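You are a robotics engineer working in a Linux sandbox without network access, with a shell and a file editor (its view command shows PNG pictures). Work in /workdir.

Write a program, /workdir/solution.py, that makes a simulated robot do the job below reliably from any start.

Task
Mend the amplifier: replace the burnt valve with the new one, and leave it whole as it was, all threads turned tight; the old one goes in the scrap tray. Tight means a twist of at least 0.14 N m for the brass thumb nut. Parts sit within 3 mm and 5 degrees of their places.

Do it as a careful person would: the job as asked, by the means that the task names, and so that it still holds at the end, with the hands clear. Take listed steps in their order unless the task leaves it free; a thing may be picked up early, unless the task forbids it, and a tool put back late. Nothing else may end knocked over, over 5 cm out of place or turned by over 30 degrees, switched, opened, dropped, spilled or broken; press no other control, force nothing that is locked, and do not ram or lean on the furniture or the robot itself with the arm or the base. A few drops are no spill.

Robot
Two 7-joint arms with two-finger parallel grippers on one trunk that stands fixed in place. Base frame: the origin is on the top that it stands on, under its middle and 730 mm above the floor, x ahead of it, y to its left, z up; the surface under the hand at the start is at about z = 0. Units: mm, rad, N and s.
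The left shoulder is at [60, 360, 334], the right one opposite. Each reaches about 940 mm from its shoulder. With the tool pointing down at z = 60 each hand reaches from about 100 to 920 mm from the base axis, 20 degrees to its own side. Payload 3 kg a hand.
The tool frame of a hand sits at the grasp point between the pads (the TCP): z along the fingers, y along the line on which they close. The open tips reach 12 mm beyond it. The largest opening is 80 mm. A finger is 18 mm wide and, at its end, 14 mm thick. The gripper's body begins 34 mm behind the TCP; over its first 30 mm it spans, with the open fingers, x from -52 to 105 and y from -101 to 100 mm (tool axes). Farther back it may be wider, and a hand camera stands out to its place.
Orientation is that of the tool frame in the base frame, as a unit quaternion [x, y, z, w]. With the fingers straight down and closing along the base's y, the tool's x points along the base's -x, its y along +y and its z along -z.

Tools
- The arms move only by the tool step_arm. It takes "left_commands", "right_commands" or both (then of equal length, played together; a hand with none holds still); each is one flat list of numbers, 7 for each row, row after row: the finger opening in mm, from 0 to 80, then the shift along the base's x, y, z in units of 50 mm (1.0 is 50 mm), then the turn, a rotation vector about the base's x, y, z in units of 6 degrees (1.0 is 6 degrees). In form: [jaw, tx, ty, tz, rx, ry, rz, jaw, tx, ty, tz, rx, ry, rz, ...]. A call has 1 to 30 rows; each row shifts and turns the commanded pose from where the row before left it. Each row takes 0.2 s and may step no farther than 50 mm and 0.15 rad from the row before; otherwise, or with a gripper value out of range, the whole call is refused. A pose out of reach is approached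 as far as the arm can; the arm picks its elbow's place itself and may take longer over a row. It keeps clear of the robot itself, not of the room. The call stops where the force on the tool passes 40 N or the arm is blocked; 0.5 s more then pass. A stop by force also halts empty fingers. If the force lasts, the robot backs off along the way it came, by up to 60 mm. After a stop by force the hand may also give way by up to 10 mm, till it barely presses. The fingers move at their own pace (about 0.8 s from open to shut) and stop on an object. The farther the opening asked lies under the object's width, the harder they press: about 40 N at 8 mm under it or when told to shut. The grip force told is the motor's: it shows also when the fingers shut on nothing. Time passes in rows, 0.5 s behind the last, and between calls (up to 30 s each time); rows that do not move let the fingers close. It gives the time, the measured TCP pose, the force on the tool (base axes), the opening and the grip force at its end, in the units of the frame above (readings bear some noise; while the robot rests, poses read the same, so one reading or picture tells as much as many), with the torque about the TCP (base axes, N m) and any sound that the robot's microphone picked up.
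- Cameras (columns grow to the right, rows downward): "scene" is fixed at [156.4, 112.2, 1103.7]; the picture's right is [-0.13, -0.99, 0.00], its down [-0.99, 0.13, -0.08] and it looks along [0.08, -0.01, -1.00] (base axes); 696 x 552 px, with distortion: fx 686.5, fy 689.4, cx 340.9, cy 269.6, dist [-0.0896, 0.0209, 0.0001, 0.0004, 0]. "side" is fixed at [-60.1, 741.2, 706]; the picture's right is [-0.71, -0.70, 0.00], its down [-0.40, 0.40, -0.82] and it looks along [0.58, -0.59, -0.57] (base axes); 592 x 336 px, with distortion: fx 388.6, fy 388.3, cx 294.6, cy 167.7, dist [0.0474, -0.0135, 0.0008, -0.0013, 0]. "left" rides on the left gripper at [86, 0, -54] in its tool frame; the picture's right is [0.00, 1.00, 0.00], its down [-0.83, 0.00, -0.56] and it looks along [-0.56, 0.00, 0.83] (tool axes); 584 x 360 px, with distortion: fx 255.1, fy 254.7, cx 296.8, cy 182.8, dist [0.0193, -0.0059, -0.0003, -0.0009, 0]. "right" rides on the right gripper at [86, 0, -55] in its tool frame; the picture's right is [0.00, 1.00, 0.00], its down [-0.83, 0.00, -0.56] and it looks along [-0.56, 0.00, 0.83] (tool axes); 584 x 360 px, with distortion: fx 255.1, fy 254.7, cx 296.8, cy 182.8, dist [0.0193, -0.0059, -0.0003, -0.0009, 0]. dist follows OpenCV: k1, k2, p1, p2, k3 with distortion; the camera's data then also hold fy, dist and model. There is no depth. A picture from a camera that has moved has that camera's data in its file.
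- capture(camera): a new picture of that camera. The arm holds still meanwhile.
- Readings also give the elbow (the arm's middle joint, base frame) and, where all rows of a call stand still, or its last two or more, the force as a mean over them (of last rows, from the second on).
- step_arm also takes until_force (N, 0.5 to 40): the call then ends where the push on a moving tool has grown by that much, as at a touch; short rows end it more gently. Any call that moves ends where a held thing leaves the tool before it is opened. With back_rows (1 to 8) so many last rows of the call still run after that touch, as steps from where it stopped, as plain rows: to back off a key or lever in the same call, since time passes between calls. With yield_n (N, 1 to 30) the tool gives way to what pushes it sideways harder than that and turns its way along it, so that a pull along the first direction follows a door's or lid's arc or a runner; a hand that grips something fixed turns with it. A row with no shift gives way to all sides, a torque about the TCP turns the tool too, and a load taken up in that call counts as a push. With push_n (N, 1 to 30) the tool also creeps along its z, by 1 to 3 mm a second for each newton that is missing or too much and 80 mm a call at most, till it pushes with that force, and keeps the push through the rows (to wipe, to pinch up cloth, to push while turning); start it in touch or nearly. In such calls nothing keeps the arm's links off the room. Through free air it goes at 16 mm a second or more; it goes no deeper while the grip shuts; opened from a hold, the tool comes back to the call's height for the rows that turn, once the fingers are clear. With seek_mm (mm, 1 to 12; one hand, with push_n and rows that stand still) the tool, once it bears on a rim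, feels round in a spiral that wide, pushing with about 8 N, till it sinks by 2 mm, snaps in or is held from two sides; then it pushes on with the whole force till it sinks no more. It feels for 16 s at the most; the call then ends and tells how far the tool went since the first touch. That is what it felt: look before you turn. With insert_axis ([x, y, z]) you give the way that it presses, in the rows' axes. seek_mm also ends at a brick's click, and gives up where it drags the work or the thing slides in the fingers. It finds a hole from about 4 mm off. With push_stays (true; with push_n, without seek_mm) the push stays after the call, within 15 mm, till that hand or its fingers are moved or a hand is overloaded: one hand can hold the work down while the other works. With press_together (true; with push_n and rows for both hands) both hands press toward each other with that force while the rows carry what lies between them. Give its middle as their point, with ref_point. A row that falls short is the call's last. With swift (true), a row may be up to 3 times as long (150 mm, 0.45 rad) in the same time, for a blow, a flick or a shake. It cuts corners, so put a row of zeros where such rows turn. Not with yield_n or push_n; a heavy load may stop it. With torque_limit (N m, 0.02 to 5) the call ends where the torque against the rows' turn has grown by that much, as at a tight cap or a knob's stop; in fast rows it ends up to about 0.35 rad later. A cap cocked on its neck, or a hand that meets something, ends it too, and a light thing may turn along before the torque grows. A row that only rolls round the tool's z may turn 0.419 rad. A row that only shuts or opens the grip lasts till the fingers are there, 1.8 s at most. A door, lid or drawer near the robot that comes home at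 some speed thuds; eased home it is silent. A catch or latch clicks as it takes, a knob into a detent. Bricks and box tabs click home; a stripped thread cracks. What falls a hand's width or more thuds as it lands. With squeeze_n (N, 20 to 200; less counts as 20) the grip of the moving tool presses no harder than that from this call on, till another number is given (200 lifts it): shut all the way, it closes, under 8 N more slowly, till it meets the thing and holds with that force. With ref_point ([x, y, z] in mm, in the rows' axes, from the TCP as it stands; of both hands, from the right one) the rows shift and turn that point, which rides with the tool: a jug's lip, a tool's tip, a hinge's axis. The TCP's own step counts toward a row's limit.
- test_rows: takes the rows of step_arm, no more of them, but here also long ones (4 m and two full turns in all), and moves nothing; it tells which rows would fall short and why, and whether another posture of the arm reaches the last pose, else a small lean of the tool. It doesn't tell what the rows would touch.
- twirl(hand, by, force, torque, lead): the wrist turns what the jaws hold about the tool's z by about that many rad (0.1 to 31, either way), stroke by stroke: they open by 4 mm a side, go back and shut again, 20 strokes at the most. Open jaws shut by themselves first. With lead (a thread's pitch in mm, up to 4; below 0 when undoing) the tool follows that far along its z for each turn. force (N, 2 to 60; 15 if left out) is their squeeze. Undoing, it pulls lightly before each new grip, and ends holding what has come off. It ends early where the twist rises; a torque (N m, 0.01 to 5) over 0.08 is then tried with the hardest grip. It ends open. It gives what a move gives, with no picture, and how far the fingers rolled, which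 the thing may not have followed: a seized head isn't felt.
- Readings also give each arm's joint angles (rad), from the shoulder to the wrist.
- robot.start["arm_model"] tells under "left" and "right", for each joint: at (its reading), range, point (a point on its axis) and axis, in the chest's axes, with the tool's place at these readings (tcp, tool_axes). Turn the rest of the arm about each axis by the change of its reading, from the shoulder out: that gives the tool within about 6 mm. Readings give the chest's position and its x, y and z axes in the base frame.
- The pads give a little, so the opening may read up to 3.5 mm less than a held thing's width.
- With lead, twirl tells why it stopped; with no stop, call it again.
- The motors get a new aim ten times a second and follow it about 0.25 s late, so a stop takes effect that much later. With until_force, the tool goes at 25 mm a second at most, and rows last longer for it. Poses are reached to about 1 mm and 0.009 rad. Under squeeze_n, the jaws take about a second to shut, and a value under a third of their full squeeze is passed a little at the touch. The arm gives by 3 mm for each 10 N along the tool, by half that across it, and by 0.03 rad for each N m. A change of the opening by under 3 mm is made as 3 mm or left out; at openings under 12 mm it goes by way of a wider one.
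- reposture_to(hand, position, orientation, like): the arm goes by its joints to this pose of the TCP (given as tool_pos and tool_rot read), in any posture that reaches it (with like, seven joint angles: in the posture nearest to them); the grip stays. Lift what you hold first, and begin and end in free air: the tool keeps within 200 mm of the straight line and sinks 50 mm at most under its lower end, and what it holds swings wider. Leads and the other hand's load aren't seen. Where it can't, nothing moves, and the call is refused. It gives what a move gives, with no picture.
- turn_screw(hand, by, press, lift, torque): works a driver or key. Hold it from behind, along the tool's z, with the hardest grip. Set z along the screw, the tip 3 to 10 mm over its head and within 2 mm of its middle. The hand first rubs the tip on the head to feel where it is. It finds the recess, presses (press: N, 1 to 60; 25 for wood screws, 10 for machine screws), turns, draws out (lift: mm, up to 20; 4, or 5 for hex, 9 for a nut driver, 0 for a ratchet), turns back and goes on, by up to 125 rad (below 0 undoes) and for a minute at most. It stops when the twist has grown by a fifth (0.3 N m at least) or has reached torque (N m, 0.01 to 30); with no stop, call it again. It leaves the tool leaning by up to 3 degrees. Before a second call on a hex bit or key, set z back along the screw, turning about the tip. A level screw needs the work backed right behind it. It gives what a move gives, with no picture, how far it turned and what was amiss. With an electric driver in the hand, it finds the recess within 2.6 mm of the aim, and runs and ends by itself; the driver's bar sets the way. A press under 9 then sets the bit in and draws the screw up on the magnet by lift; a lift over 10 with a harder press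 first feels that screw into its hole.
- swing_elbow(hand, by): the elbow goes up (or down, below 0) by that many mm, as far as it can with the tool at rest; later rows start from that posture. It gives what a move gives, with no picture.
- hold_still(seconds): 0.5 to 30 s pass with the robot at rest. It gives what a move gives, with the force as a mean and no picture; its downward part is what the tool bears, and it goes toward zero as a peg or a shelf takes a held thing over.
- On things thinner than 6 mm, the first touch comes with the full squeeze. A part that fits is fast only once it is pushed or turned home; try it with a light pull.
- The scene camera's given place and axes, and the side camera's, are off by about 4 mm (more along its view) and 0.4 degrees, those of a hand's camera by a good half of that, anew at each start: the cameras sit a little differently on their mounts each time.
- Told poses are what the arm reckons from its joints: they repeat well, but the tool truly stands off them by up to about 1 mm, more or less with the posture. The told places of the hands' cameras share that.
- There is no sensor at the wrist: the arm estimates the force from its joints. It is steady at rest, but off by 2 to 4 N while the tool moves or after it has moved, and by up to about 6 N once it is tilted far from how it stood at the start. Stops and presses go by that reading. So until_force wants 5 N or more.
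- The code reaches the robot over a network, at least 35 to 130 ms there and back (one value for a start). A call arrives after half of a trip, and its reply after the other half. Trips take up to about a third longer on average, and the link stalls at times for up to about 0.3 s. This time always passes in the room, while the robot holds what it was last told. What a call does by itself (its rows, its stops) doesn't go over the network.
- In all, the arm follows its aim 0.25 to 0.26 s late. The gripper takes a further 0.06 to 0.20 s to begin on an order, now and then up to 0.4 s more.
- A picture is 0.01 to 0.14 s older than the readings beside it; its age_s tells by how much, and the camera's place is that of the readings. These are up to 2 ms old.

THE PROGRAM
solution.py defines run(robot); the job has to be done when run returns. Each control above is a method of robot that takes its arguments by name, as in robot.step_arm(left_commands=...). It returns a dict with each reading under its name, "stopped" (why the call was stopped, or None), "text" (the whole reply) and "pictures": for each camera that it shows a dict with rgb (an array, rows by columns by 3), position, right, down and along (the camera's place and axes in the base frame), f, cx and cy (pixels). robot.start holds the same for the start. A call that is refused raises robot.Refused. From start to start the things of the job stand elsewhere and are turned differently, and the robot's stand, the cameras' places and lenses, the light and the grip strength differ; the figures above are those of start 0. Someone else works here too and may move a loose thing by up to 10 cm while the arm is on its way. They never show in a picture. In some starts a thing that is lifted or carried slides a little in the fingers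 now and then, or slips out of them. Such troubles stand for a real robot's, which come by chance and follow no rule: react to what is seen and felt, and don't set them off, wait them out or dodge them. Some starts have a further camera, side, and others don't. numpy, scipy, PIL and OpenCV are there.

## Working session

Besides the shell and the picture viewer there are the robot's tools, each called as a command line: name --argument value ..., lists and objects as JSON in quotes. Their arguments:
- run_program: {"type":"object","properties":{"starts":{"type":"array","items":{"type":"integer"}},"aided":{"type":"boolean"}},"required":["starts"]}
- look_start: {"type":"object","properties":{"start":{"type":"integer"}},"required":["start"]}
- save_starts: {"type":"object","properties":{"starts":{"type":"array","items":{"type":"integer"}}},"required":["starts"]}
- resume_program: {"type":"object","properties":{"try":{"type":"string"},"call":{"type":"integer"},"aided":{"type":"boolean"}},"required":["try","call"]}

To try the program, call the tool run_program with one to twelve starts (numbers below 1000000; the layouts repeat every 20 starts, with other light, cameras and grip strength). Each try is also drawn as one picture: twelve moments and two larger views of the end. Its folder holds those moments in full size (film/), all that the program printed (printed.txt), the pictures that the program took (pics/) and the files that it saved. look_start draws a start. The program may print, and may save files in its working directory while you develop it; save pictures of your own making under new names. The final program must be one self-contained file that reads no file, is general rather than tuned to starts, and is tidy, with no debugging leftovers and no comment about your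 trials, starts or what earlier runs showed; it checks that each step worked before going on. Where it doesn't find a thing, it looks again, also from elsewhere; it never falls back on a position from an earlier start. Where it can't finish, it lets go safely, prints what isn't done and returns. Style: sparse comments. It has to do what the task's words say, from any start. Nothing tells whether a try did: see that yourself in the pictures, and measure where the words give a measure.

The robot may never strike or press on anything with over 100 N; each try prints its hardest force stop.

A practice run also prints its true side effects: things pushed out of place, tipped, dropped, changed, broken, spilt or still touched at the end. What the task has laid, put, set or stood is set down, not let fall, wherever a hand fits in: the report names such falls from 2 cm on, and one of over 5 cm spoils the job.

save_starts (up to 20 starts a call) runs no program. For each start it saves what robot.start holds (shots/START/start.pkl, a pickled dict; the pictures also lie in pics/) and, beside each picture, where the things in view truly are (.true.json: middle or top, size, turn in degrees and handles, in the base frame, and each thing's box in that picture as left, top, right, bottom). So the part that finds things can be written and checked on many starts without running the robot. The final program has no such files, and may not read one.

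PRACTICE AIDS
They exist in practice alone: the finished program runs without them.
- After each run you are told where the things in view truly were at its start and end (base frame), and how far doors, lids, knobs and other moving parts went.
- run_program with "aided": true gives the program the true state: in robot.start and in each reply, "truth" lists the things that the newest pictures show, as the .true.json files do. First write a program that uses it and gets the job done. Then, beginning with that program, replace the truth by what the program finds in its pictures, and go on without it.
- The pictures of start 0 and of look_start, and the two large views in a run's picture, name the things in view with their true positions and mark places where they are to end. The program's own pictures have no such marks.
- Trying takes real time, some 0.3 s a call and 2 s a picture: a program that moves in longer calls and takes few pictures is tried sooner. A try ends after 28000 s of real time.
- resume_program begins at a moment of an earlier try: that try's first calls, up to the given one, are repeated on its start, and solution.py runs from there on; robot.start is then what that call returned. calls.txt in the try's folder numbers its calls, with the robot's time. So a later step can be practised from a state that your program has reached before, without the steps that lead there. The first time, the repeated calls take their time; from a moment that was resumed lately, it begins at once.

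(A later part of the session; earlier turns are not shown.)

```bash
cd /workdir && ls && wc -l src/* && cat build.sh res.sh ed.py lg.sh && cat src/a_base.py src/a_const.py src/b_view.py
```

```text
__pycache__
body.py
build.sh
dbg.py
dev.py
ed.py
geo.py
kin.py
last.sh
lg.sh
lib0.py
mont.py
pics
res.sh
runs
shots
side.py
solution.py
src
srch.py
start0
t.py
v
   71 src/a_base.py
   21 src/a_const.py
  119 src/b_view.py
  203 src/c_find.py
   37 src/d_plan.py
  200 src/e_arm.py
  577 src/f_job.py
 1228 total
#!/bin/bash
# build.sh exp | dev | final
cd /workdir
case $1 in
 exp) cat src/[a-e]_*.py dbg.py body.py > solution.py;;
 dev) cat src/[a-z]_*.py dbg.py > solution.py; [ -n "$2" ] && cat $2 >> solution.py;;
 final) cat src/[a-z]_*.py > solution.py;;
esac
python -m py_compile solution.py && wc -l solution.py
#!/bin/bash
# res.sh run_dir step [last] [extra.py] : build a program that resumes at this step
cd /workdir
echo "_resume('/workdir/runs/$1/state$(printf %02d $2).pkl', $2, ${3:-99})" > /tmp/res.py
[ -n "$4" ] && cat $4 >> /tmp/res.py
./build.sh dev /tmp/res.py
grep "^STATE $2 " runs/$1/log.txt
def sub(f,a,b,n=1):
    s=open(f).read()
    assert s.count(a)>=1,(f,a)
    if n==1: assert s.count(a)==1,(f,a,s.count(a))
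    open(f,'w').write(s.replace(a,b))
def cut(f,a,z,b):
    s=open(f).read(); assert s.count(a)==1,(a,s.count(a)); i=s.index(a); j=s.index(z,i)
    open(f,'w').write(s[:i]+b+s[j:])
A,B,C,D,E,F,K='src/a_base.py','src/b_view.py','src/c_find.py','src/d_plan.py','src/e_arm.py','src/f_job.py','src/a_const.py'
#!/bin/bash
# lg.sh dir [from] [to] : short log
awk -v a=${2:-0} -v b=${3:-99999} '/^[0-9]+ /{n=$1} n>=a&&n<=b' runs/$1/log.txt | grep -v " PIC " | sed -E "s/\"(left|right) joints allow[^\"]*\",? ?//" | sed -E 's/ T \[[^]]*\]//; s/ j \[[^]]*\]//; s/ +/ /g; s/\[ /[/g; s/ \]/]/g; s/stopped in row/stop/; s/\(left hand\)|\(right hand\)//' | cut -c1-${W:-190}
"""Replaces the burnt valve of the amplifier. Lengths in mm, angles in degrees."""
import contextlib
import itertools

import cv2
import numpy as np
from scipy import ndimage
from scipy.optimize import least_squares
from scipy.spatial.transform import Rotation

X, Y, Z = np.eye(3)
DOWN = np.diag([-1.0, 1.0, -1.0])


class Trouble(Exception):
    """A step went wrong and may be tried again."""


def turn(axis, angle):
    return Rotation.from_rotvec(np.radians(angle) * axis).as_matrix()


def rz(angle):
    return turn(Z, angle)


def ry(angle):
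    return turn(Y, angle)


def pointing(yaw, lean=0, roll=0):
    """Tool axes: fingers down, the hand leaning toward the bearing yaw."""
    return rz(yaw) @ ry(lean) @ turn(X, roll) @ DOWN


def wrap(angle):
    return (angle + 180) % 360 - 180


def at(p, z):
    return np.array([p[0], p[1], z], float)


def unit(v):
    return v / np.linalg.norm(v, axis=-1, keepdims=True)


def apart(a, b):
    return float(np.hypot(a[0] - b[0], a[1] - b[1]))


def bearing(v):
    return float(np.degrees(np.arctan2(v[1], v[0])))


def place(pose, points):
    """Points of a thing that stands at pose = (x, y, yaw), in the base frame."""
    return np.asarray(points, float) @ rz(pose[2]).T + at(pose, 0)


def need(thing, what):
    if thing is None:
        raise Trouble(f"{what} wasn't found")
    return thing


def check(good, fault):
    if not good:
        raise Trouble(fault)


FINGER_PARTS = ([(-2, 13), (16, 13), (16, -12), (-2, -12)], [(-2, -8), (17, -8), (34, -36), (-2, -36)])
CAMERA, CAMERA_LEAN = np.array([86, 0, -54.5]), 34
CELL = 2.0
CLEAR_Z, CARRY_Z = 266.0, 235.0

# Boxes are (x0, x1, y0, y1) in a thing's own axes. The amplifier's start under the middle of its cage.
MAT_Z, MAT_WARM = 10.0, -0.1
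CHASSIS, CHASSIS_Z = (-38.6, 117.4, -145, 145), 60.0
FITTINGS = [((44, 112, -45, 126), 122), ((68, 102, -113, -79), 113), ((-20, 20, -74, 20), 140), ((-53, -37, -135, -20), 50)]
CAGE_BODY, CAGE_FOOT = ((-28, 28, -90, 90), 154), (-28, 28, -138, 138)
STUD_Y, NUT_TOP, NUT_WIDTH, SOCKET_Y = 124.0, 77.0, 21.0, 56.0
TIGHT = 0.22
TRAY, TRAY_Z = (-50, 50, -65, 65), 38.0
BLOCK, BLOCK_Z = (-22, 22, -22, 22), 26.0
VALVE_Z, BASE_RADIUS = 25.0, 16.0
SHIELD = (-20, 20, -20, 20)

# Heights of the TCP, with the part standing on the mat or the chassis.
CAGE_GRIP, SHIELD_GRIP, NUT_GRIP, VALVE_GRIP = 111.0, 62.0, 17.5, 53.0


class View:
    """A picture of a hand camera, with the pose and opening of that hand."""

    def __init__(self, picture, tcp, axes, opening, offset, balance):
        self.rgb = (picture["rgb"] * balance).astype(np.float32)
        self.tcp, self.tool, self.opening = tcp, axes, opening
        self.eye = np.array(picture["position"], float) + axes @ offset
        self.axes = Rotation.from_matrix([picture[k] for k in ("right", "down", "along")]).as_matrix()
        self.focal = np.array([picture["f"], picture.get("fy", picture["f"])])
        self.centre = np.array([picture["cx"], picture["cy"]])
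        self.dist = np.array(picture.get("dist", np.zeros(5)), float)
        r, g, b = np.moveaxis(cv2.GaussianBlur(self.rgb, (0, 0), 0.8), 2, 0) + 6
        self.grey = (r + g + b) / 3
        self.light = np.log(self.grey)
        self.warm = (r - b) / (r + b)
        self.red = (r - g) / (r + g)
        self.free = np.pad(np.ones(np.array(self.grey.shape) - 2, np.float32), 1)
        for side in (1, -1):
            for part in FINGER_PARTS:
                self.hide([(x, side * (opening / 2 + y), z) for x in (-11, 11) for y, z in part])

    def hide(self, corners):
        """Leaves out what lies behind these corners, given in tool axes."""
        cv2.fillConvexPoly(self.free, cv2.convexHull(self.project(self.from_tool(corners)).astype(np.int32)), 0)
        return self

    def from_tool(self, points):
        return np.asarray(points, float) @ self.tool.T + self.tcp

    def project(self, points):
        p = (np.asarray(points, float) - self.eye) @ self.axes.T
        xy = np.clip(p[..., :2] / np.maximum(p[..., 2:], 1), -2, 2)
        x, y, (k1, k2, p1, p2, k3) = xy[..., 0], xy[..., 1], self.dist
        r = x * x + y * y
        bend = 1 + r * (k1 + r * (k2 + r * k3))
        u = x * bend + 2 * p1 * x * y + p2 * (r + 2 * x * x)
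        v = y * bend + 2 * p2 * x * y + p1 * (r + 2 * y * y)
        return np.stack([u, v], -1) * self.focal + self.centre

    @staticmethod
    def pixels(image, uv):
        return ndimage.map_coordinates(image, [uv[..., 1], uv[..., 0]], order=1)

    def sample(self, image, points):
        """Values of the image at these points; nan where they are out of sight."""
        uv = self.project(points)
        return np.where(self.pixels(self.free, uv) > 0.99, self.pixels(image, uv), np.nan)


def segment(a, b, step=3.0):
    """Pairs of near points along an edge that is brighter on its left, as the camera sees it."""
    a, b = np.array(a, float), np.array(b, float)
    count = max(2, int(np.linalg.norm(b - a) / step))
    points = a + (b - a) * (np.arange(count)[:, None] + 0.5) / count
    return np.stack([points, points + 0.2 * unit(b - a)], 1)


def rectangle(x0, x1, y0, y1, z, step=3.0, corner=0.0):
    c = corner
    return np.concatenate([segment((x0 + c, y0, z), (x1 - c, y0, z), step), segment((x1, y0 + c, z), (x1, y1 - c, z), step),
                           segment((x1 - c, y1, z), (x0 + c, y1, z), step), segment((x0, y1 - c, z), (x0, y0 + c, z), step)])


def ring(radius, z, count=48):
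    a = np.linspace(0, 2 * np.pi, count, endpoint=False)[:, None] + [0, 0.01]
    return np.stack([radius * np.cos(a), radius * np.sin(a), z + 0 * a], -1)


def fit_edges(view, image, outline, guess, reaches, contrast, spread=None, masked=True):
    """Fits outline(x) to the edges of the image. Returns x and the share of it that lies on an edge."""
    x = guess = np.array(guess, float)
    pull = np.zeros(len(x)) if spread is None else 1 / np.array(spread, float)
    for reach in reaches:
        uv = view.project(outline(x))
        normal = unit(uv[:, 1] - uv[:, 0])[:, ::-1] * [1, -1]
        steps = np.arange(-reach - 1, reach + 1.01, 0.5)
        line = uv[:, :1] + steps[:, None] * normal[:, None]
        profile = view.pixels(image, line)
        slope = profile[:, 4:] - profile[:, :-4]
        best = np.argmax(slope[:, 1:-1] * (1 - 0.4 * (steps[3:-3] / reach) ** 2), 1) + 1
        a, b, c = (slope[np.arange(len(best)), best + k] for k in (-1, 0, 1))
        shift = steps[best + 2] + 0.25 * np.clip((a - c) / np.minimum(a - 2 * b + c, -1e-6), -2, 2)
        seen = view.pixels(view.free if masked else np.ones_like(image), line).min(1) > 0.99
        good = seen & (b > contrast)
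        if good.sum() < 2 * len(x) + 2:
            return x, 0.0
        found, normal = (uv[:, 0] + shift[:, None] * normal)[good], normal[good]

        def misfit(x):
            return ((view.project(outline(x)[good, 0]) - found) * normal).sum(1)

        x = least_squares(lambda d: np.r_[misfit(x + d), (x + d - guess) * pull], 0 * x,
                          loss="cauchy", f_scale=max(0.5, reach / 4), max_nfev=25).x + x
    return x, float((np.abs(misfit(x)) < 1).sum() / max(seen.sum(), 0.4 * len(seen)))


def camera_offset(view):
    """How far the camera truly sits off its told place (tool axes), from the borders of the finger pads."""
    a, b = view.opening / 2 + 9.4, view.opening / 2 + 8.0
    borders = np.concatenate([segment((9.2, a, 6), (9.2, a, -4), 0.7), segment((7, b, -5.6), (-4, b, -5.6), 0.7),
                              segment((9.2, -a, -4), (9.2, -a, 6), 0.7), segment((-4, -b, -5.6), (7, -b, -5.6), 0.7)])
    span = np.arange(-9.0, 9.1)
    trials = np.stack(np.meshgrid(span, span, span), -1).reshape(-1, 1, 3)
    points = borders[::3, 0]
    outward = 0.9 * np.sign(points[:, 1:2]) * Y
    finger, pad = (view.pixels(view.light, view.project(view.from_tool(points + s * outward - trials))) for s in (1, -1))
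    guess = trials[np.argmax(np.minimum(finger - pad, 0.6).mean(1)), 0]
    return fit_edges(view, view.grey, lambda d: view.from_tool(borders - d), guess, (3, 2), 4, masked=False)


def white_balance(view):
    """Gains that make the white fingers grey."""
    spots = [(9.2, side * (view.opening / 2 + y), z) for side in (1, -1) for y in (10.8, 11.6) for z in range(-3, 6)]
    uv = view.project(view.from_tool(spots))
    colours = np.stack([view.pixels(view.rgb[..., k], uv) for k in range(3)], -1)
    colour = colours[np.argsort(colours.max(1))[:len(colours) // 2]].mean(0)
    return colour.mean() / colour
```

```bash
cd /workdir && cat src/c_find.py src/d_plan.py
```

```text
def grid(x, y, z=0.0):
    return np.stack(np.meshgrid(x, y, z, indexing="ij"), -1)[:, :, 0]


def beyond(pose, box, points):
    """How far the points lie outside the box (x0, x1, y0, y1) of a thing at this pose."""
    x, y, _ = np.moveaxis((points - at(pose, 0)) @ rz(pose[2]), -1, 0)
    return np.max([box[0] - x, x - box[1], box[2] - y, y - box[3]], 0)


def climb(score, x, steps, rounds=5):
    moves = np.stack(np.meshgrid(*[np.arange(-2, 3)] * len(x)), -1).reshape(-1, len(x)) * steps
    for k in range(rounds):
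        trials = x + moves / 2 ** k
        scores = score(trials)
        x = trials[np.argmax(scores)]
    return x, float(scores.max())


class Ground:
    """The bench from above, put together from several views."""

    points = grid(np.arange(100, 760, CELL), np.arange(-600, 800, CELL))

    def __init__(self, views):
        self.views = views
        warm = self.warmth(MAT_Z)
        self.mat = ndimage.binary_opening((warm < MAT_WARM).any(0))
        self.thing = np.isfinite(warm).any(0) & ~self.mat
        self.on_mat = np.zeros(self.mat.shape, np.uint8)
        wide = cv2.findNonZero(ndimage.binary_opening(self.mat, iterations=5).astype(np.uint8))
        if wide is not None:
            cv2.fillConvexPoly(self.on_mat, cv2.convexHull(wide), 1)
        self.on_mat = self.on_mat > 0

    def warmth(self, z):
        return np.array([view.sample(view.warm, self.points + z * Z) for view in self.views])

    def coloured(self, low, high, z):
        """1 where the views show such a warmth at height z, -1 where they show another, 0 out of sight."""
        warm = self.warmth(z)
        return np.isfinite(warm).any(0) * np.where(((warm < low) | (warm > high)).any(0), -1.0, 1.0)

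    def match(self, evidence, box, yaws, least, band=12):
        """The pose at which the evidence is high inside the box and low around it, or None."""
        span = np.arange(0, np.abs(box).max() * 1.5 + band, CELL)
        span = np.r_[-span[:0:-1], span]
        best, pose = least, None
        for yaw in yaws:
            out = beyond((0, 0, yaw), box, grid(span, span))
            inner, outer = out < 0, (out > 0) & (out < band)
            fit = cv2.filter2D(evidence, -1, inner / inner.sum() - outer / outer.sum(), borderType=cv2.BORDER_CONSTANT) / 2
            if fit.max() > best:
                best, pose = fit.max(), at(self.points.reshape(-1, 3)[fit.argmax()], yaw)
        return pose

    def fitting(self, bare, box, yaw, margin):
        span = np.arange(0, np.abs(box).max() * 1.5 + margin, CELL)
        span = np.r_[-span[:0:-1], span]
        outline = (beyond((0, 0, yaw), box, grid(span, span)) < margin).astype(np.uint8)
        return cv2.erode(bare.astype(np.uint8), outline, borderValue=0) > 0

    def covers(self, points):
        cells = np.clip(((points - self.points[0, 0])[:, :2] / CELL).astype(int), 0, np.array(self.mat.shape) - 1)
        return self.on_mat[cells[:, 0], cells[:, 1]].all()

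    def leaflet(self, amp):
        """The leaflet that leans behind the amplifier, as a stair of (pose, box, top)."""
        behind = ndimage.binary_opening(self.thing & self.on_mat & (self.points[..., 0] > amp[0] + 140), iterations=12)
        if not behind.any():
            return []
        (x0, y0, _), (_, y1, _) = self.points[behind].min(0), self.points[behind].max(0)
        return [((0, 0, 0), (x0 + x, x0 + 250, y0, y1), MAT_Z + 1.4 * (x + 20)) for x in range(0, 200, 20)]

    def amplifier(self):
        return self.match(self.thing * 1.0 - self.mat, (-51, 127, -147, 147), range(-45, 46, 3), 0.6)

    def tray(self):
        return self.match(self.coloured(0.35, 1, TRAY_Z), TRAY, range(-90, 90, 6), 0.45)

    def block(self):
        return self.match(self.coloured(0.14, 0.4, BLOCK_Z), BLOCK, range(-45, 45, 9), 0.45, band=8)


def fit_chassis(view, pose, caged):
    """The amplifier's pose from the edges of its chassis as seen from above it, or None."""
    edges = rectangle(*CHASSIS, CHASSIS_Z, step=2, corner=7)
    top = place(pose, edges[:, :1])
    rays = top + np.linspace(0, 110, 23)[:, None] * (view.eye - top) / (view.eye[2] - CHASSIS_Z)
    hidden = [(beyond(pose, box, rays) < 5) & (rays[..., 2] < z + 3) for box, z in FITTINGS + [CAGE_BODY] * caged]
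    edges = edges[~np.any(hidden, (0, 2))]
    pose, share = fit_edges(view, view.grey, lambda x: place(x, edges), pose, (9, 5, 2.5, 2), 10, spread=(8, 8, 3))
    return pose if share > 0.5 else None


def find_disc(view, image, near, radius, reach, contrast):
    """The middle of a level disc at the height of near that stands out in the image, or None."""
    span = np.arange(-reach, reach + 0.1, radius / 6)
    centres = near + grid(span, span).reshape(-1, 1, 3)
    inner, outer = (view.sample(image, centres + ring(share * radius, 0, 16)[:, 0]) for share in (0.75, 1.35))
    score = np.nan_to_num(np.clip(inner - outer, -3 * contrast, 3 * contrast)).mean(1)
    guess = at(centres[np.argmax(score - 1e-4 * contrast * np.linalg.norm(centres[:, 0] - near, axis=1)), 0], radius)
    pixel = np.linalg.norm(near - view.eye) / view.focal[0]
    reaches = max(3, 0.35 * radius / pixel), 3, 2
    x, share = fit_edges(view, image, lambda x: ring(x[2], near[2]) + at(x, 0), guess, reaches, contrast)
    return at(x, near[2]) if share > 0.5 and abs(x[2] / radius - 1) < 0.18 else None


def find_nut(view, near, reach):
    return find_disc(view, view.warm, near, 11.0, reach, 0.05)


def find_valve(view, near, reach, avoid=None):
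    """The pose of the new valve as it lies on the mat; its yaw points from the pins to the glass."""
    red = np.clip((view.red - 0.11) / 0.12, 0, 1)
    metal = np.clip(1.4 - np.abs(view.warm - 0.05) / 0.14, 0, 1)
    around = np.radians([-70, -40, 0, 40, 70])
    parts = [(red, 1, [(t, 15 * np.sin(a), 15 * np.cos(a)) for t in (-26.5, -23, -19, -15, -11.5) for a in around]),
             (red, -0.5, [(t, s, 0) for t in (-26, -19, -12) for s in (-17.5, 17.5)]),
             (red, -0.5, [(-8, 14 * np.sin(a), 14 * np.cos(a)) for a in around[1:4]]),
             (metal, 0.8, [(t, 0, 0) for t in (4, 10, 16, 22)] + [(t, s, 0) for t in (26, 30) for s in (-8, 0, 8)]),
             (metal, -0.6, [(t, s, 0) for t in (8, 16, 22, 26, 30) for s in (-13.5, 13.5)])]

    def score(poses):
        angle = np.radians(poses[:, 2])
        along = np.stack([np.cos(angle), np.sin(angle), 0 * angle], 1)
        centre = poses * [1, 1, 0] + VALVE_Z * Z
        across = unit(np.cross(along, view.eye - centre))
        frame = np.stack([along, across, np.cross(across, along)], 1)
        return sum(weight * np.nan_to_num(view.sample(image, centre[:, None] + np.array(spots) @ frame), nan=0.4).mean(1)
                   for image, weight, spots in parts)

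    span = np.arange(-reach - 35, reach + 35, CELL)
    points = at(near, VALVE_Z) + grid(span, span)
    labels, count = ndimage.label(ndimage.binary_closing(view.sample(red, points) > 0.5, iterations=2))
    best, pose = 1.15, None
    for label in range(1, count + 1):
        blob = points[labels == label]
        if 200 < len(blob) * CELL ** 2 < 4000 and (avoid is None or beyond(avoid, TRAY, blob.mean(0)) > 0):
            bases = blob.mean(0) + grid(np.arange(-16, 17, 4), np.arange(-16, 17, 4)).reshape(-1, 3)
            trials = np.concatenate([(bases + 19 * rz(yaw)[:, 0]) * [1, 1, 0] + yaw * Z for yaw in range(0, 360, 10)])
            x, fit = climb(score, trials[np.argmax(score(trials))], (2, 2, 4), 4)
            if fit > best:
                best, pose = fit, x
    return pose


def find_cage(view):
    """The pose of the cage as it stands on the mat."""
    ground, (box, height) = Ground([view]), CAGE_BODY
    top = height - CHASSIS_Z + MAT_Z
    pose = ground.match(ground.coloured(MAT_WARM, 0.15, top), box, range(-90, 90, 4), 0.5)
    if pose is None:
        return None
    sides = np.concatenate([segment((27, -80, top), (27, 80, top)), segment((-27, 80, top), (-27, -80, top))])
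    pose, share = fit_edges(view, -np.abs(view.warm), lambda x: place(x, sides), pose, (12, 6, 3, 2), 0.05, spread=(20, 5, 10))
    handle = rectangle(-4.4, 4.4, -29, 34, top + 20, step=1.2, corner=1)
    along, _ = fit_edges(view, view.light, lambda y: place(pose, handle + y * Y), [0], (20, 8, 3), 0.15)
    return at(place(pose, along * Y), pose[2]) if share > 0.5 else None


def shows_tray(view, pose):
    """Whether the rim of the tray is still at this pose."""
    inner, outer = (view.sample(view.warm, place(pose, rectangle(*(np.add(TRAY, (-d, d, -d, d))), TRAY_Z)[:, 0])) for d in (-9, 22))
    return (inner > 0.33).sum() > 0.7 * np.isfinite(inner).sum() and (outer > 0.35).sum() < 0.15 * np.isfinite(outer).sum()


def find_shield(view, near, reach):
    return find_disc(view, 2 * np.abs(view.warm) - view.grey / 100, near, 7.8, reach, 0.15)


def find_hole(view, near):
    return find_disc(view, -view.light, near, 10.8, 14, 0.15)


def find_socket(view, near):
    return find_disc(view, -view.light, near, 16.5, 8, 0.15)


def find_stripe(view, foot):
    """The bearing of the white stripe on the base of an upright valve, whose lower rim is at foot."""
    facing = bearing(view.eye - foot)
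    angles = facing + np.arange(-66, 67.0)
    out = np.stack([np.cos(np.radians(angles)), np.sin(np.radians(angles)), 0 * angles], 1)
    wall = view.sample(view.red, foot + BASE_RADIUS * out[:, None] + np.arange(3, 16.0)[:, None] * Z)
    reddest = np.sort(wall, 1)[:, -3]
    dip = np.minimum(reddest[:-28], reddest[28:]) - ndimage.uniform_filter1d(np.nan_to_num(reddest, nan=1), 5)[14:-14]
    dip = np.nan_to_num(dip)
    best = np.argmax(dip)
    near = (np.abs(np.arange(len(dip)) - best) < 12) & (dip > dip[best] / 2)
    return np.average(angles[14:-14][near], weights=dip[near]) if dip[best] > 0.05 else None


def find_base(view, foot, loose):
    """The middle of the lower rim of an upright valve's base. It may lie off foot sideways and in the direction loose."""
    rim, facing = ring(BASE_RADIUS, 0), rz(bearing(view.eye - foot))
    edges = np.concatenate([rim[rim[:, 0, 0] > 0], segment((-2, -BASE_RADIUS, 17), (-2, -BASE_RADIUS, 1), 1.5),
                            segment((-2, BASE_RADIUS, 1), (-2, BASE_RADIUS, 17), 1.5)]) @ facing.T
    ways = np.array([Y, loose]) @ facing.T
    fits = [fit_edges(view, np.clip(view.red, 0.14, 0.4), lambda x: edges + foot + x @ ways, (0, shift), (8, 5, 3, 2), 0.03)
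            for shift in (0, -4, -9)]
    x, share = max(fits, key=lambda fit: fit[1])
    return foot + x @ ways if share > 0.35 else None
def block_of(x, y, z, step=9.0):
    spans = [np.linspace(low, high, int(np.ceil((high - low) / step)) + 1) for low, high in (x, y, z)]
    return np.stack(np.meshgrid(*spans), -1).reshape(-1, 3)


def hand_shape(jaw):
    """Points on the fingers, and on the rest of the hand and the wrist, in tool axes."""
    fingers = np.array([(x, side * (jaw / 2 + y), z) for x in (-9, 9) for side in (1, -1)
                        for y, z in ((0, 12), (14, 12), (0, 0), (16, 0), (18, -10), (25, -22), (33, -34))])
    rest = [block_of((-32, 32), (-101, 101), (-34, -34)), block_of((-52, 32), (-101, 101), (-100, -50), 18),
            block_of((32, 105), (-16, 16), (-46, -46)), block_of((105, 105), (-16, 16), (-78, -46))]
    return fingers, np.concatenate(rest + [ring(62, z, 16)[:, 0] for z in range(-280, -100, 30)])


def clearance(solids, points):
    return min(np.maximum(beyond(pose, box, points), points[:, 2] - top).min() for pose, box, top in solids)


def hand_room(solids, p, axes, jaw):
    fingers, rest = (p + points @ axes.T for points in hand_shape(jaw))
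    return min(clearance(solids, np.r_[fingers, rest]), fingers[:, 2].min() - MAT_Z + 3, rest[:, 2].min() - MAT_Z)


def cheapest(choices, cost, count):
    costs = np.array([cost(choice) for choice in choices])
    return [(costs[k], choices[k]) for k in np.argsort(costs)[:count] if np.isfinite(costs[k])]


def valve_grasp(valve, flip, lean, roll, along, depth):
    axes = pointing(valve[2] + flip, lean, roll)
    return place(valve, (along, 0, VALVE_Z)) - depth * axes[:, 2], axes


UPRIGHTING = (0, 45, 0, 9.5, 5)
CARRYING = list(itertools.product((0, 180), (0, 20, -20, 38, -38), (0, 12, -12, 22, -22), (8, 16), (5, 10, 14.5)))
```

```bash
cd /workdir && cat src/e_arm.py
```

```text
def between(start, poses, step, swing):
    """The way from start through these poses, cut into steps."""
    way, (p0, axes0) = [], start
    for p, axes in poses:
        spin = Rotation.from_matrix(axes @ axes0.T).as_rotvec()
        count = int(np.ceil(max(np.linalg.norm(p - p0) / step, np.degrees(np.linalg.norm(spin)) / swing, 1e-6)))
        way += [(p0 + (p - p0) * k / count, Rotation.from_rotvec(spin * k / count).as_matrix() @ axes0)
                for k in range(1, count + 1)]
        p0, axes0 = p, axes
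    return way


class Arm:
    """One arm. aim and aim_axes are the pose that it was last told, held the width of what it carries."""

    def __init__(self, robot, side, readings):
        self.robot, self.side, self.readings = robot, side, readings
        self.shoulder = np.array([60, 360 if side == "left" else -360, 0])
        self.offset, self.balance = np.zeros(3), np.ones(3)
        self.jaw, self.held, self.heard = 80.0, None, ""
        self.sync()

    def read(self, name):
        return np.array(self.readings[f"{self.side}_{name}"], float)

    @property
    def tcp(self):
        return self.read("tool_pos")

    @property
    def axes(self):
        return Rotation.from_quat(self.read("tool_rot")).as_matrix()

    @property
    def opening(self):
        return float(self.read("opening"))

    @property
    def pose(self):
        return self.aim, self.aim_axes

    def sync(self, share=1.0):
        if share == 1:
            self.aim, self.aim_axes = self.tcp, self.axes
        else:
            error = Rotation.from_matrix(self.axes @ self.aim_axes.T).as_rotvec()
            self.aim = self.aim + share * (self.tcp - self.aim)
            self.aim_axes = Rotation.from_rotvec(share * error).as_matrix() @ self.aim_axes

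    def call(self, name, **arguments):
        try:
            reply = getattr(self.robot, name)(**arguments)
        except self.robot.Refused as refusal:
            raise Trouble(f"{name} was refused: {refusal}")
        self.readings.update(reply)
        return reply

    def view(self):
        picture = self.call("capture", camera=self.side)["pictures"][self.side]
        return View(picture, self.tcp, self.axes, self.opening, self.offset, self.balance)

    def rows(self, poses):
        rows, (p0, axes0) = [], self.pose
        for p, axes in poses:
            spin = Rotation.from_matrix(axes @ axes0.T).as_rotvec(degrees=True)
            rows += [self.jaw, *(p - p0) / 50, *spin / 6]
            p0, axes0 = p, axes
        return {f"{self.side}_commands": [float(v) for v in rows]}

    def heading(self, p, axes):
        """The hand's yaw, counted the way that the wrist can turn."""
        outward = bearing(p - self.shoulder)
        return outward + wrap(bearing(axes[:, 1]) - 90 - outward)

    def route(self, start, end, height):
        """The corners of a way up to this height, across and down."""
        (p0, axes0), (p1, axes1) = start, end
        up, down = at(p0, max(p0[2], height)), at(p1, max(p1[2], height))
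        yaws = self.heading(p0, axes0), self.heading(p1, axes1)
        halfway = [((up + down) / 2, pointing(np.mean(yaws)))] if np.ptp(yaws) > 120 else []
        return [(up, axes0)] * int(up[2] > p0[2] + 2) + halfway + [(down, axes1)] + [end] * int(down[2] > p1[2])

    def reaches(self, corners):
        try:
            return "every row is in reach" in self.robot.test_rows(**self.rows(between(self.pose, corners, 90, 45)))["text"]
        except self.robot.Refused:
            return False

    def follow(self, way, **options):
        """Runs the rows. Returns whether a stop that was asked for ended them."""
        for first in range(0, len(way), 30):
            part = [self.pose] + way[first:first + 30]
            reply = self.call("step_arm", **self.rows(part[1:]), **options)
            self.aim, self.aim_axes = part[-1][0].copy(), part[-1][1]
            stop = reply["stopped"] or ""
            short = "out of reach" in reply["text"]
            self.heard = reply["text"].partition("heard:")[2].split("\n")[0]
            touched = "row's line" in stop
            if touched:
                row = min(int(stop.partition("row ")[2].split()[0].strip(":")), len(part) - 1)
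                start, along = part[row - 1][0], part[row][0] - part[row - 1][0]
                self.aim = start + along * ((self.tcp - start) @ along) / max(along @ along, 1e-9)
                self.aim_axes = part[row][1] if np.allclose(part[row][1], part[row - 1][1], atol=0.01) else self.axes
            elif stop or short or "push_n" in options:
                self.sync()
            if self.held and ("left the tool" in stop or self.opening < self.held - 6):
                self.held = None
                raise Trouble("a part slipped out of the hand")
            check(not short, f"the {self.side} arm can't reach")
            check(not stop or touched or "torque grew" in stop or "push_n" in options, f"the {self.side} arm was stopped")
            if stop:
                return True
        return False

    def move(self, p=None, axes=None, step=40.0, swing=7.5, **options):
        pose = (self.aim if p is None else np.array(p, float), self.aim_axes if axes is None else axes)
        return self.follow(between(self.pose, [pose], step, swing), **options)

    def shift(self, by, **options):
        return self.move(self.aim + by, **options)

    def rest(self, rows=1, **options):
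        return self.follow([self.pose] * rows, **options)

    def fly(self, p, axes, step=40.0):
        """A move through free air, after which the readings tell how far the aim has drifted."""
        self.move(p, axes, step)
        self.sync(0.35)

    def travel(self, p, axes, jaw=None, height=CLEAR_Z):
        """Goes up to this height, sets the jaws there, and goes across and down."""
        step = 30 if self.held else 45
        if self.aim[2] < height - 2:
            self.fly(at(self.aim, height), self.aim_axes, step)
        if jaw and not self.held:
            self.jaw = float(jaw)
        for corner in self.route(self.pose, (np.array(p, float), axes), height):
            self.fly(*corner, step)

    def look_down(self, eye, yaw=0, jaw=80):
        axes = pointing(yaw, CAMERA_LEAN)
        self.travel(eye - axes @ CAMERA, axes, jaw)
        return self.view()

    def approach(self, p, axes):
        check(not self.move(p, axes, step=8, until_force=9), "something was in the way of the fingers")

    def touch(self, z, above=24, below=6):
        """Goes down till the tool or its load bears, at about this height. Returns the height."""
        if self.aim[2] > z + above:
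            self.move(at(self.aim, z + above), step=25)
        for _ in range(5):
            if not self.move(at(self.aim, z - below), step=5, until_force=5.5) or self.tcp[2] < z + 2:
                break
            height = self.tcp[2]
            self.shift(-1.5 * Z)
            if self.tcp[2] > height - 0.8:
                self.shift(1.5 * Z)
                break
        return self.tcp[2]

    def seek(self, force, width):
        self.rest(3, push_n=force, seek_mm=width, insert_axis=[0, 0, -1])
        return self.tcp[2]

    def press_home(self, force):
        """Pushes the held part down, feeling for its seat if it bears on the rim. Tells whether it snapped in."""
        self.rest(6, push_n=force)
        if "snap" not in self.heard:
            self.shift(3 * Z)
            self.seek(force, 4)
        return "snap" in self.heard

    def open(self, jaw):
        self.held, self.jaw = None, float(jaw)
        self.rest()

    def grip(self, force):
        self.jaw = 0.0
        self.rest(squeeze_n=force)
        return self.opening

    def take(self, force, width):
        """Grips, and tells whether a thing of this width is between the fingers."""
        if abs(self.grip(force) - width) < 3:
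            self.held = self.opening
        return self.held is not None

    def wound(self, limit):
        return abs(self.read("joint angles")[2]) > limit

    def unwind(self):
        """Goes to a roomy place and brings the elbow back over the arm's line there."""
        self.travel(at(self.shoulder + 420 * X, 400), DOWN, 80)
        if self.wound(0.2):
            self.call("reposture_to", hand=self.side, position=self.aim.tolist(), like=[0, -0.3, 0, 2.3, 0, 1.1, 0],
                      orientation=Rotation.from_matrix(self.aim_axes).as_quat().tolist())
            self.sync()
```

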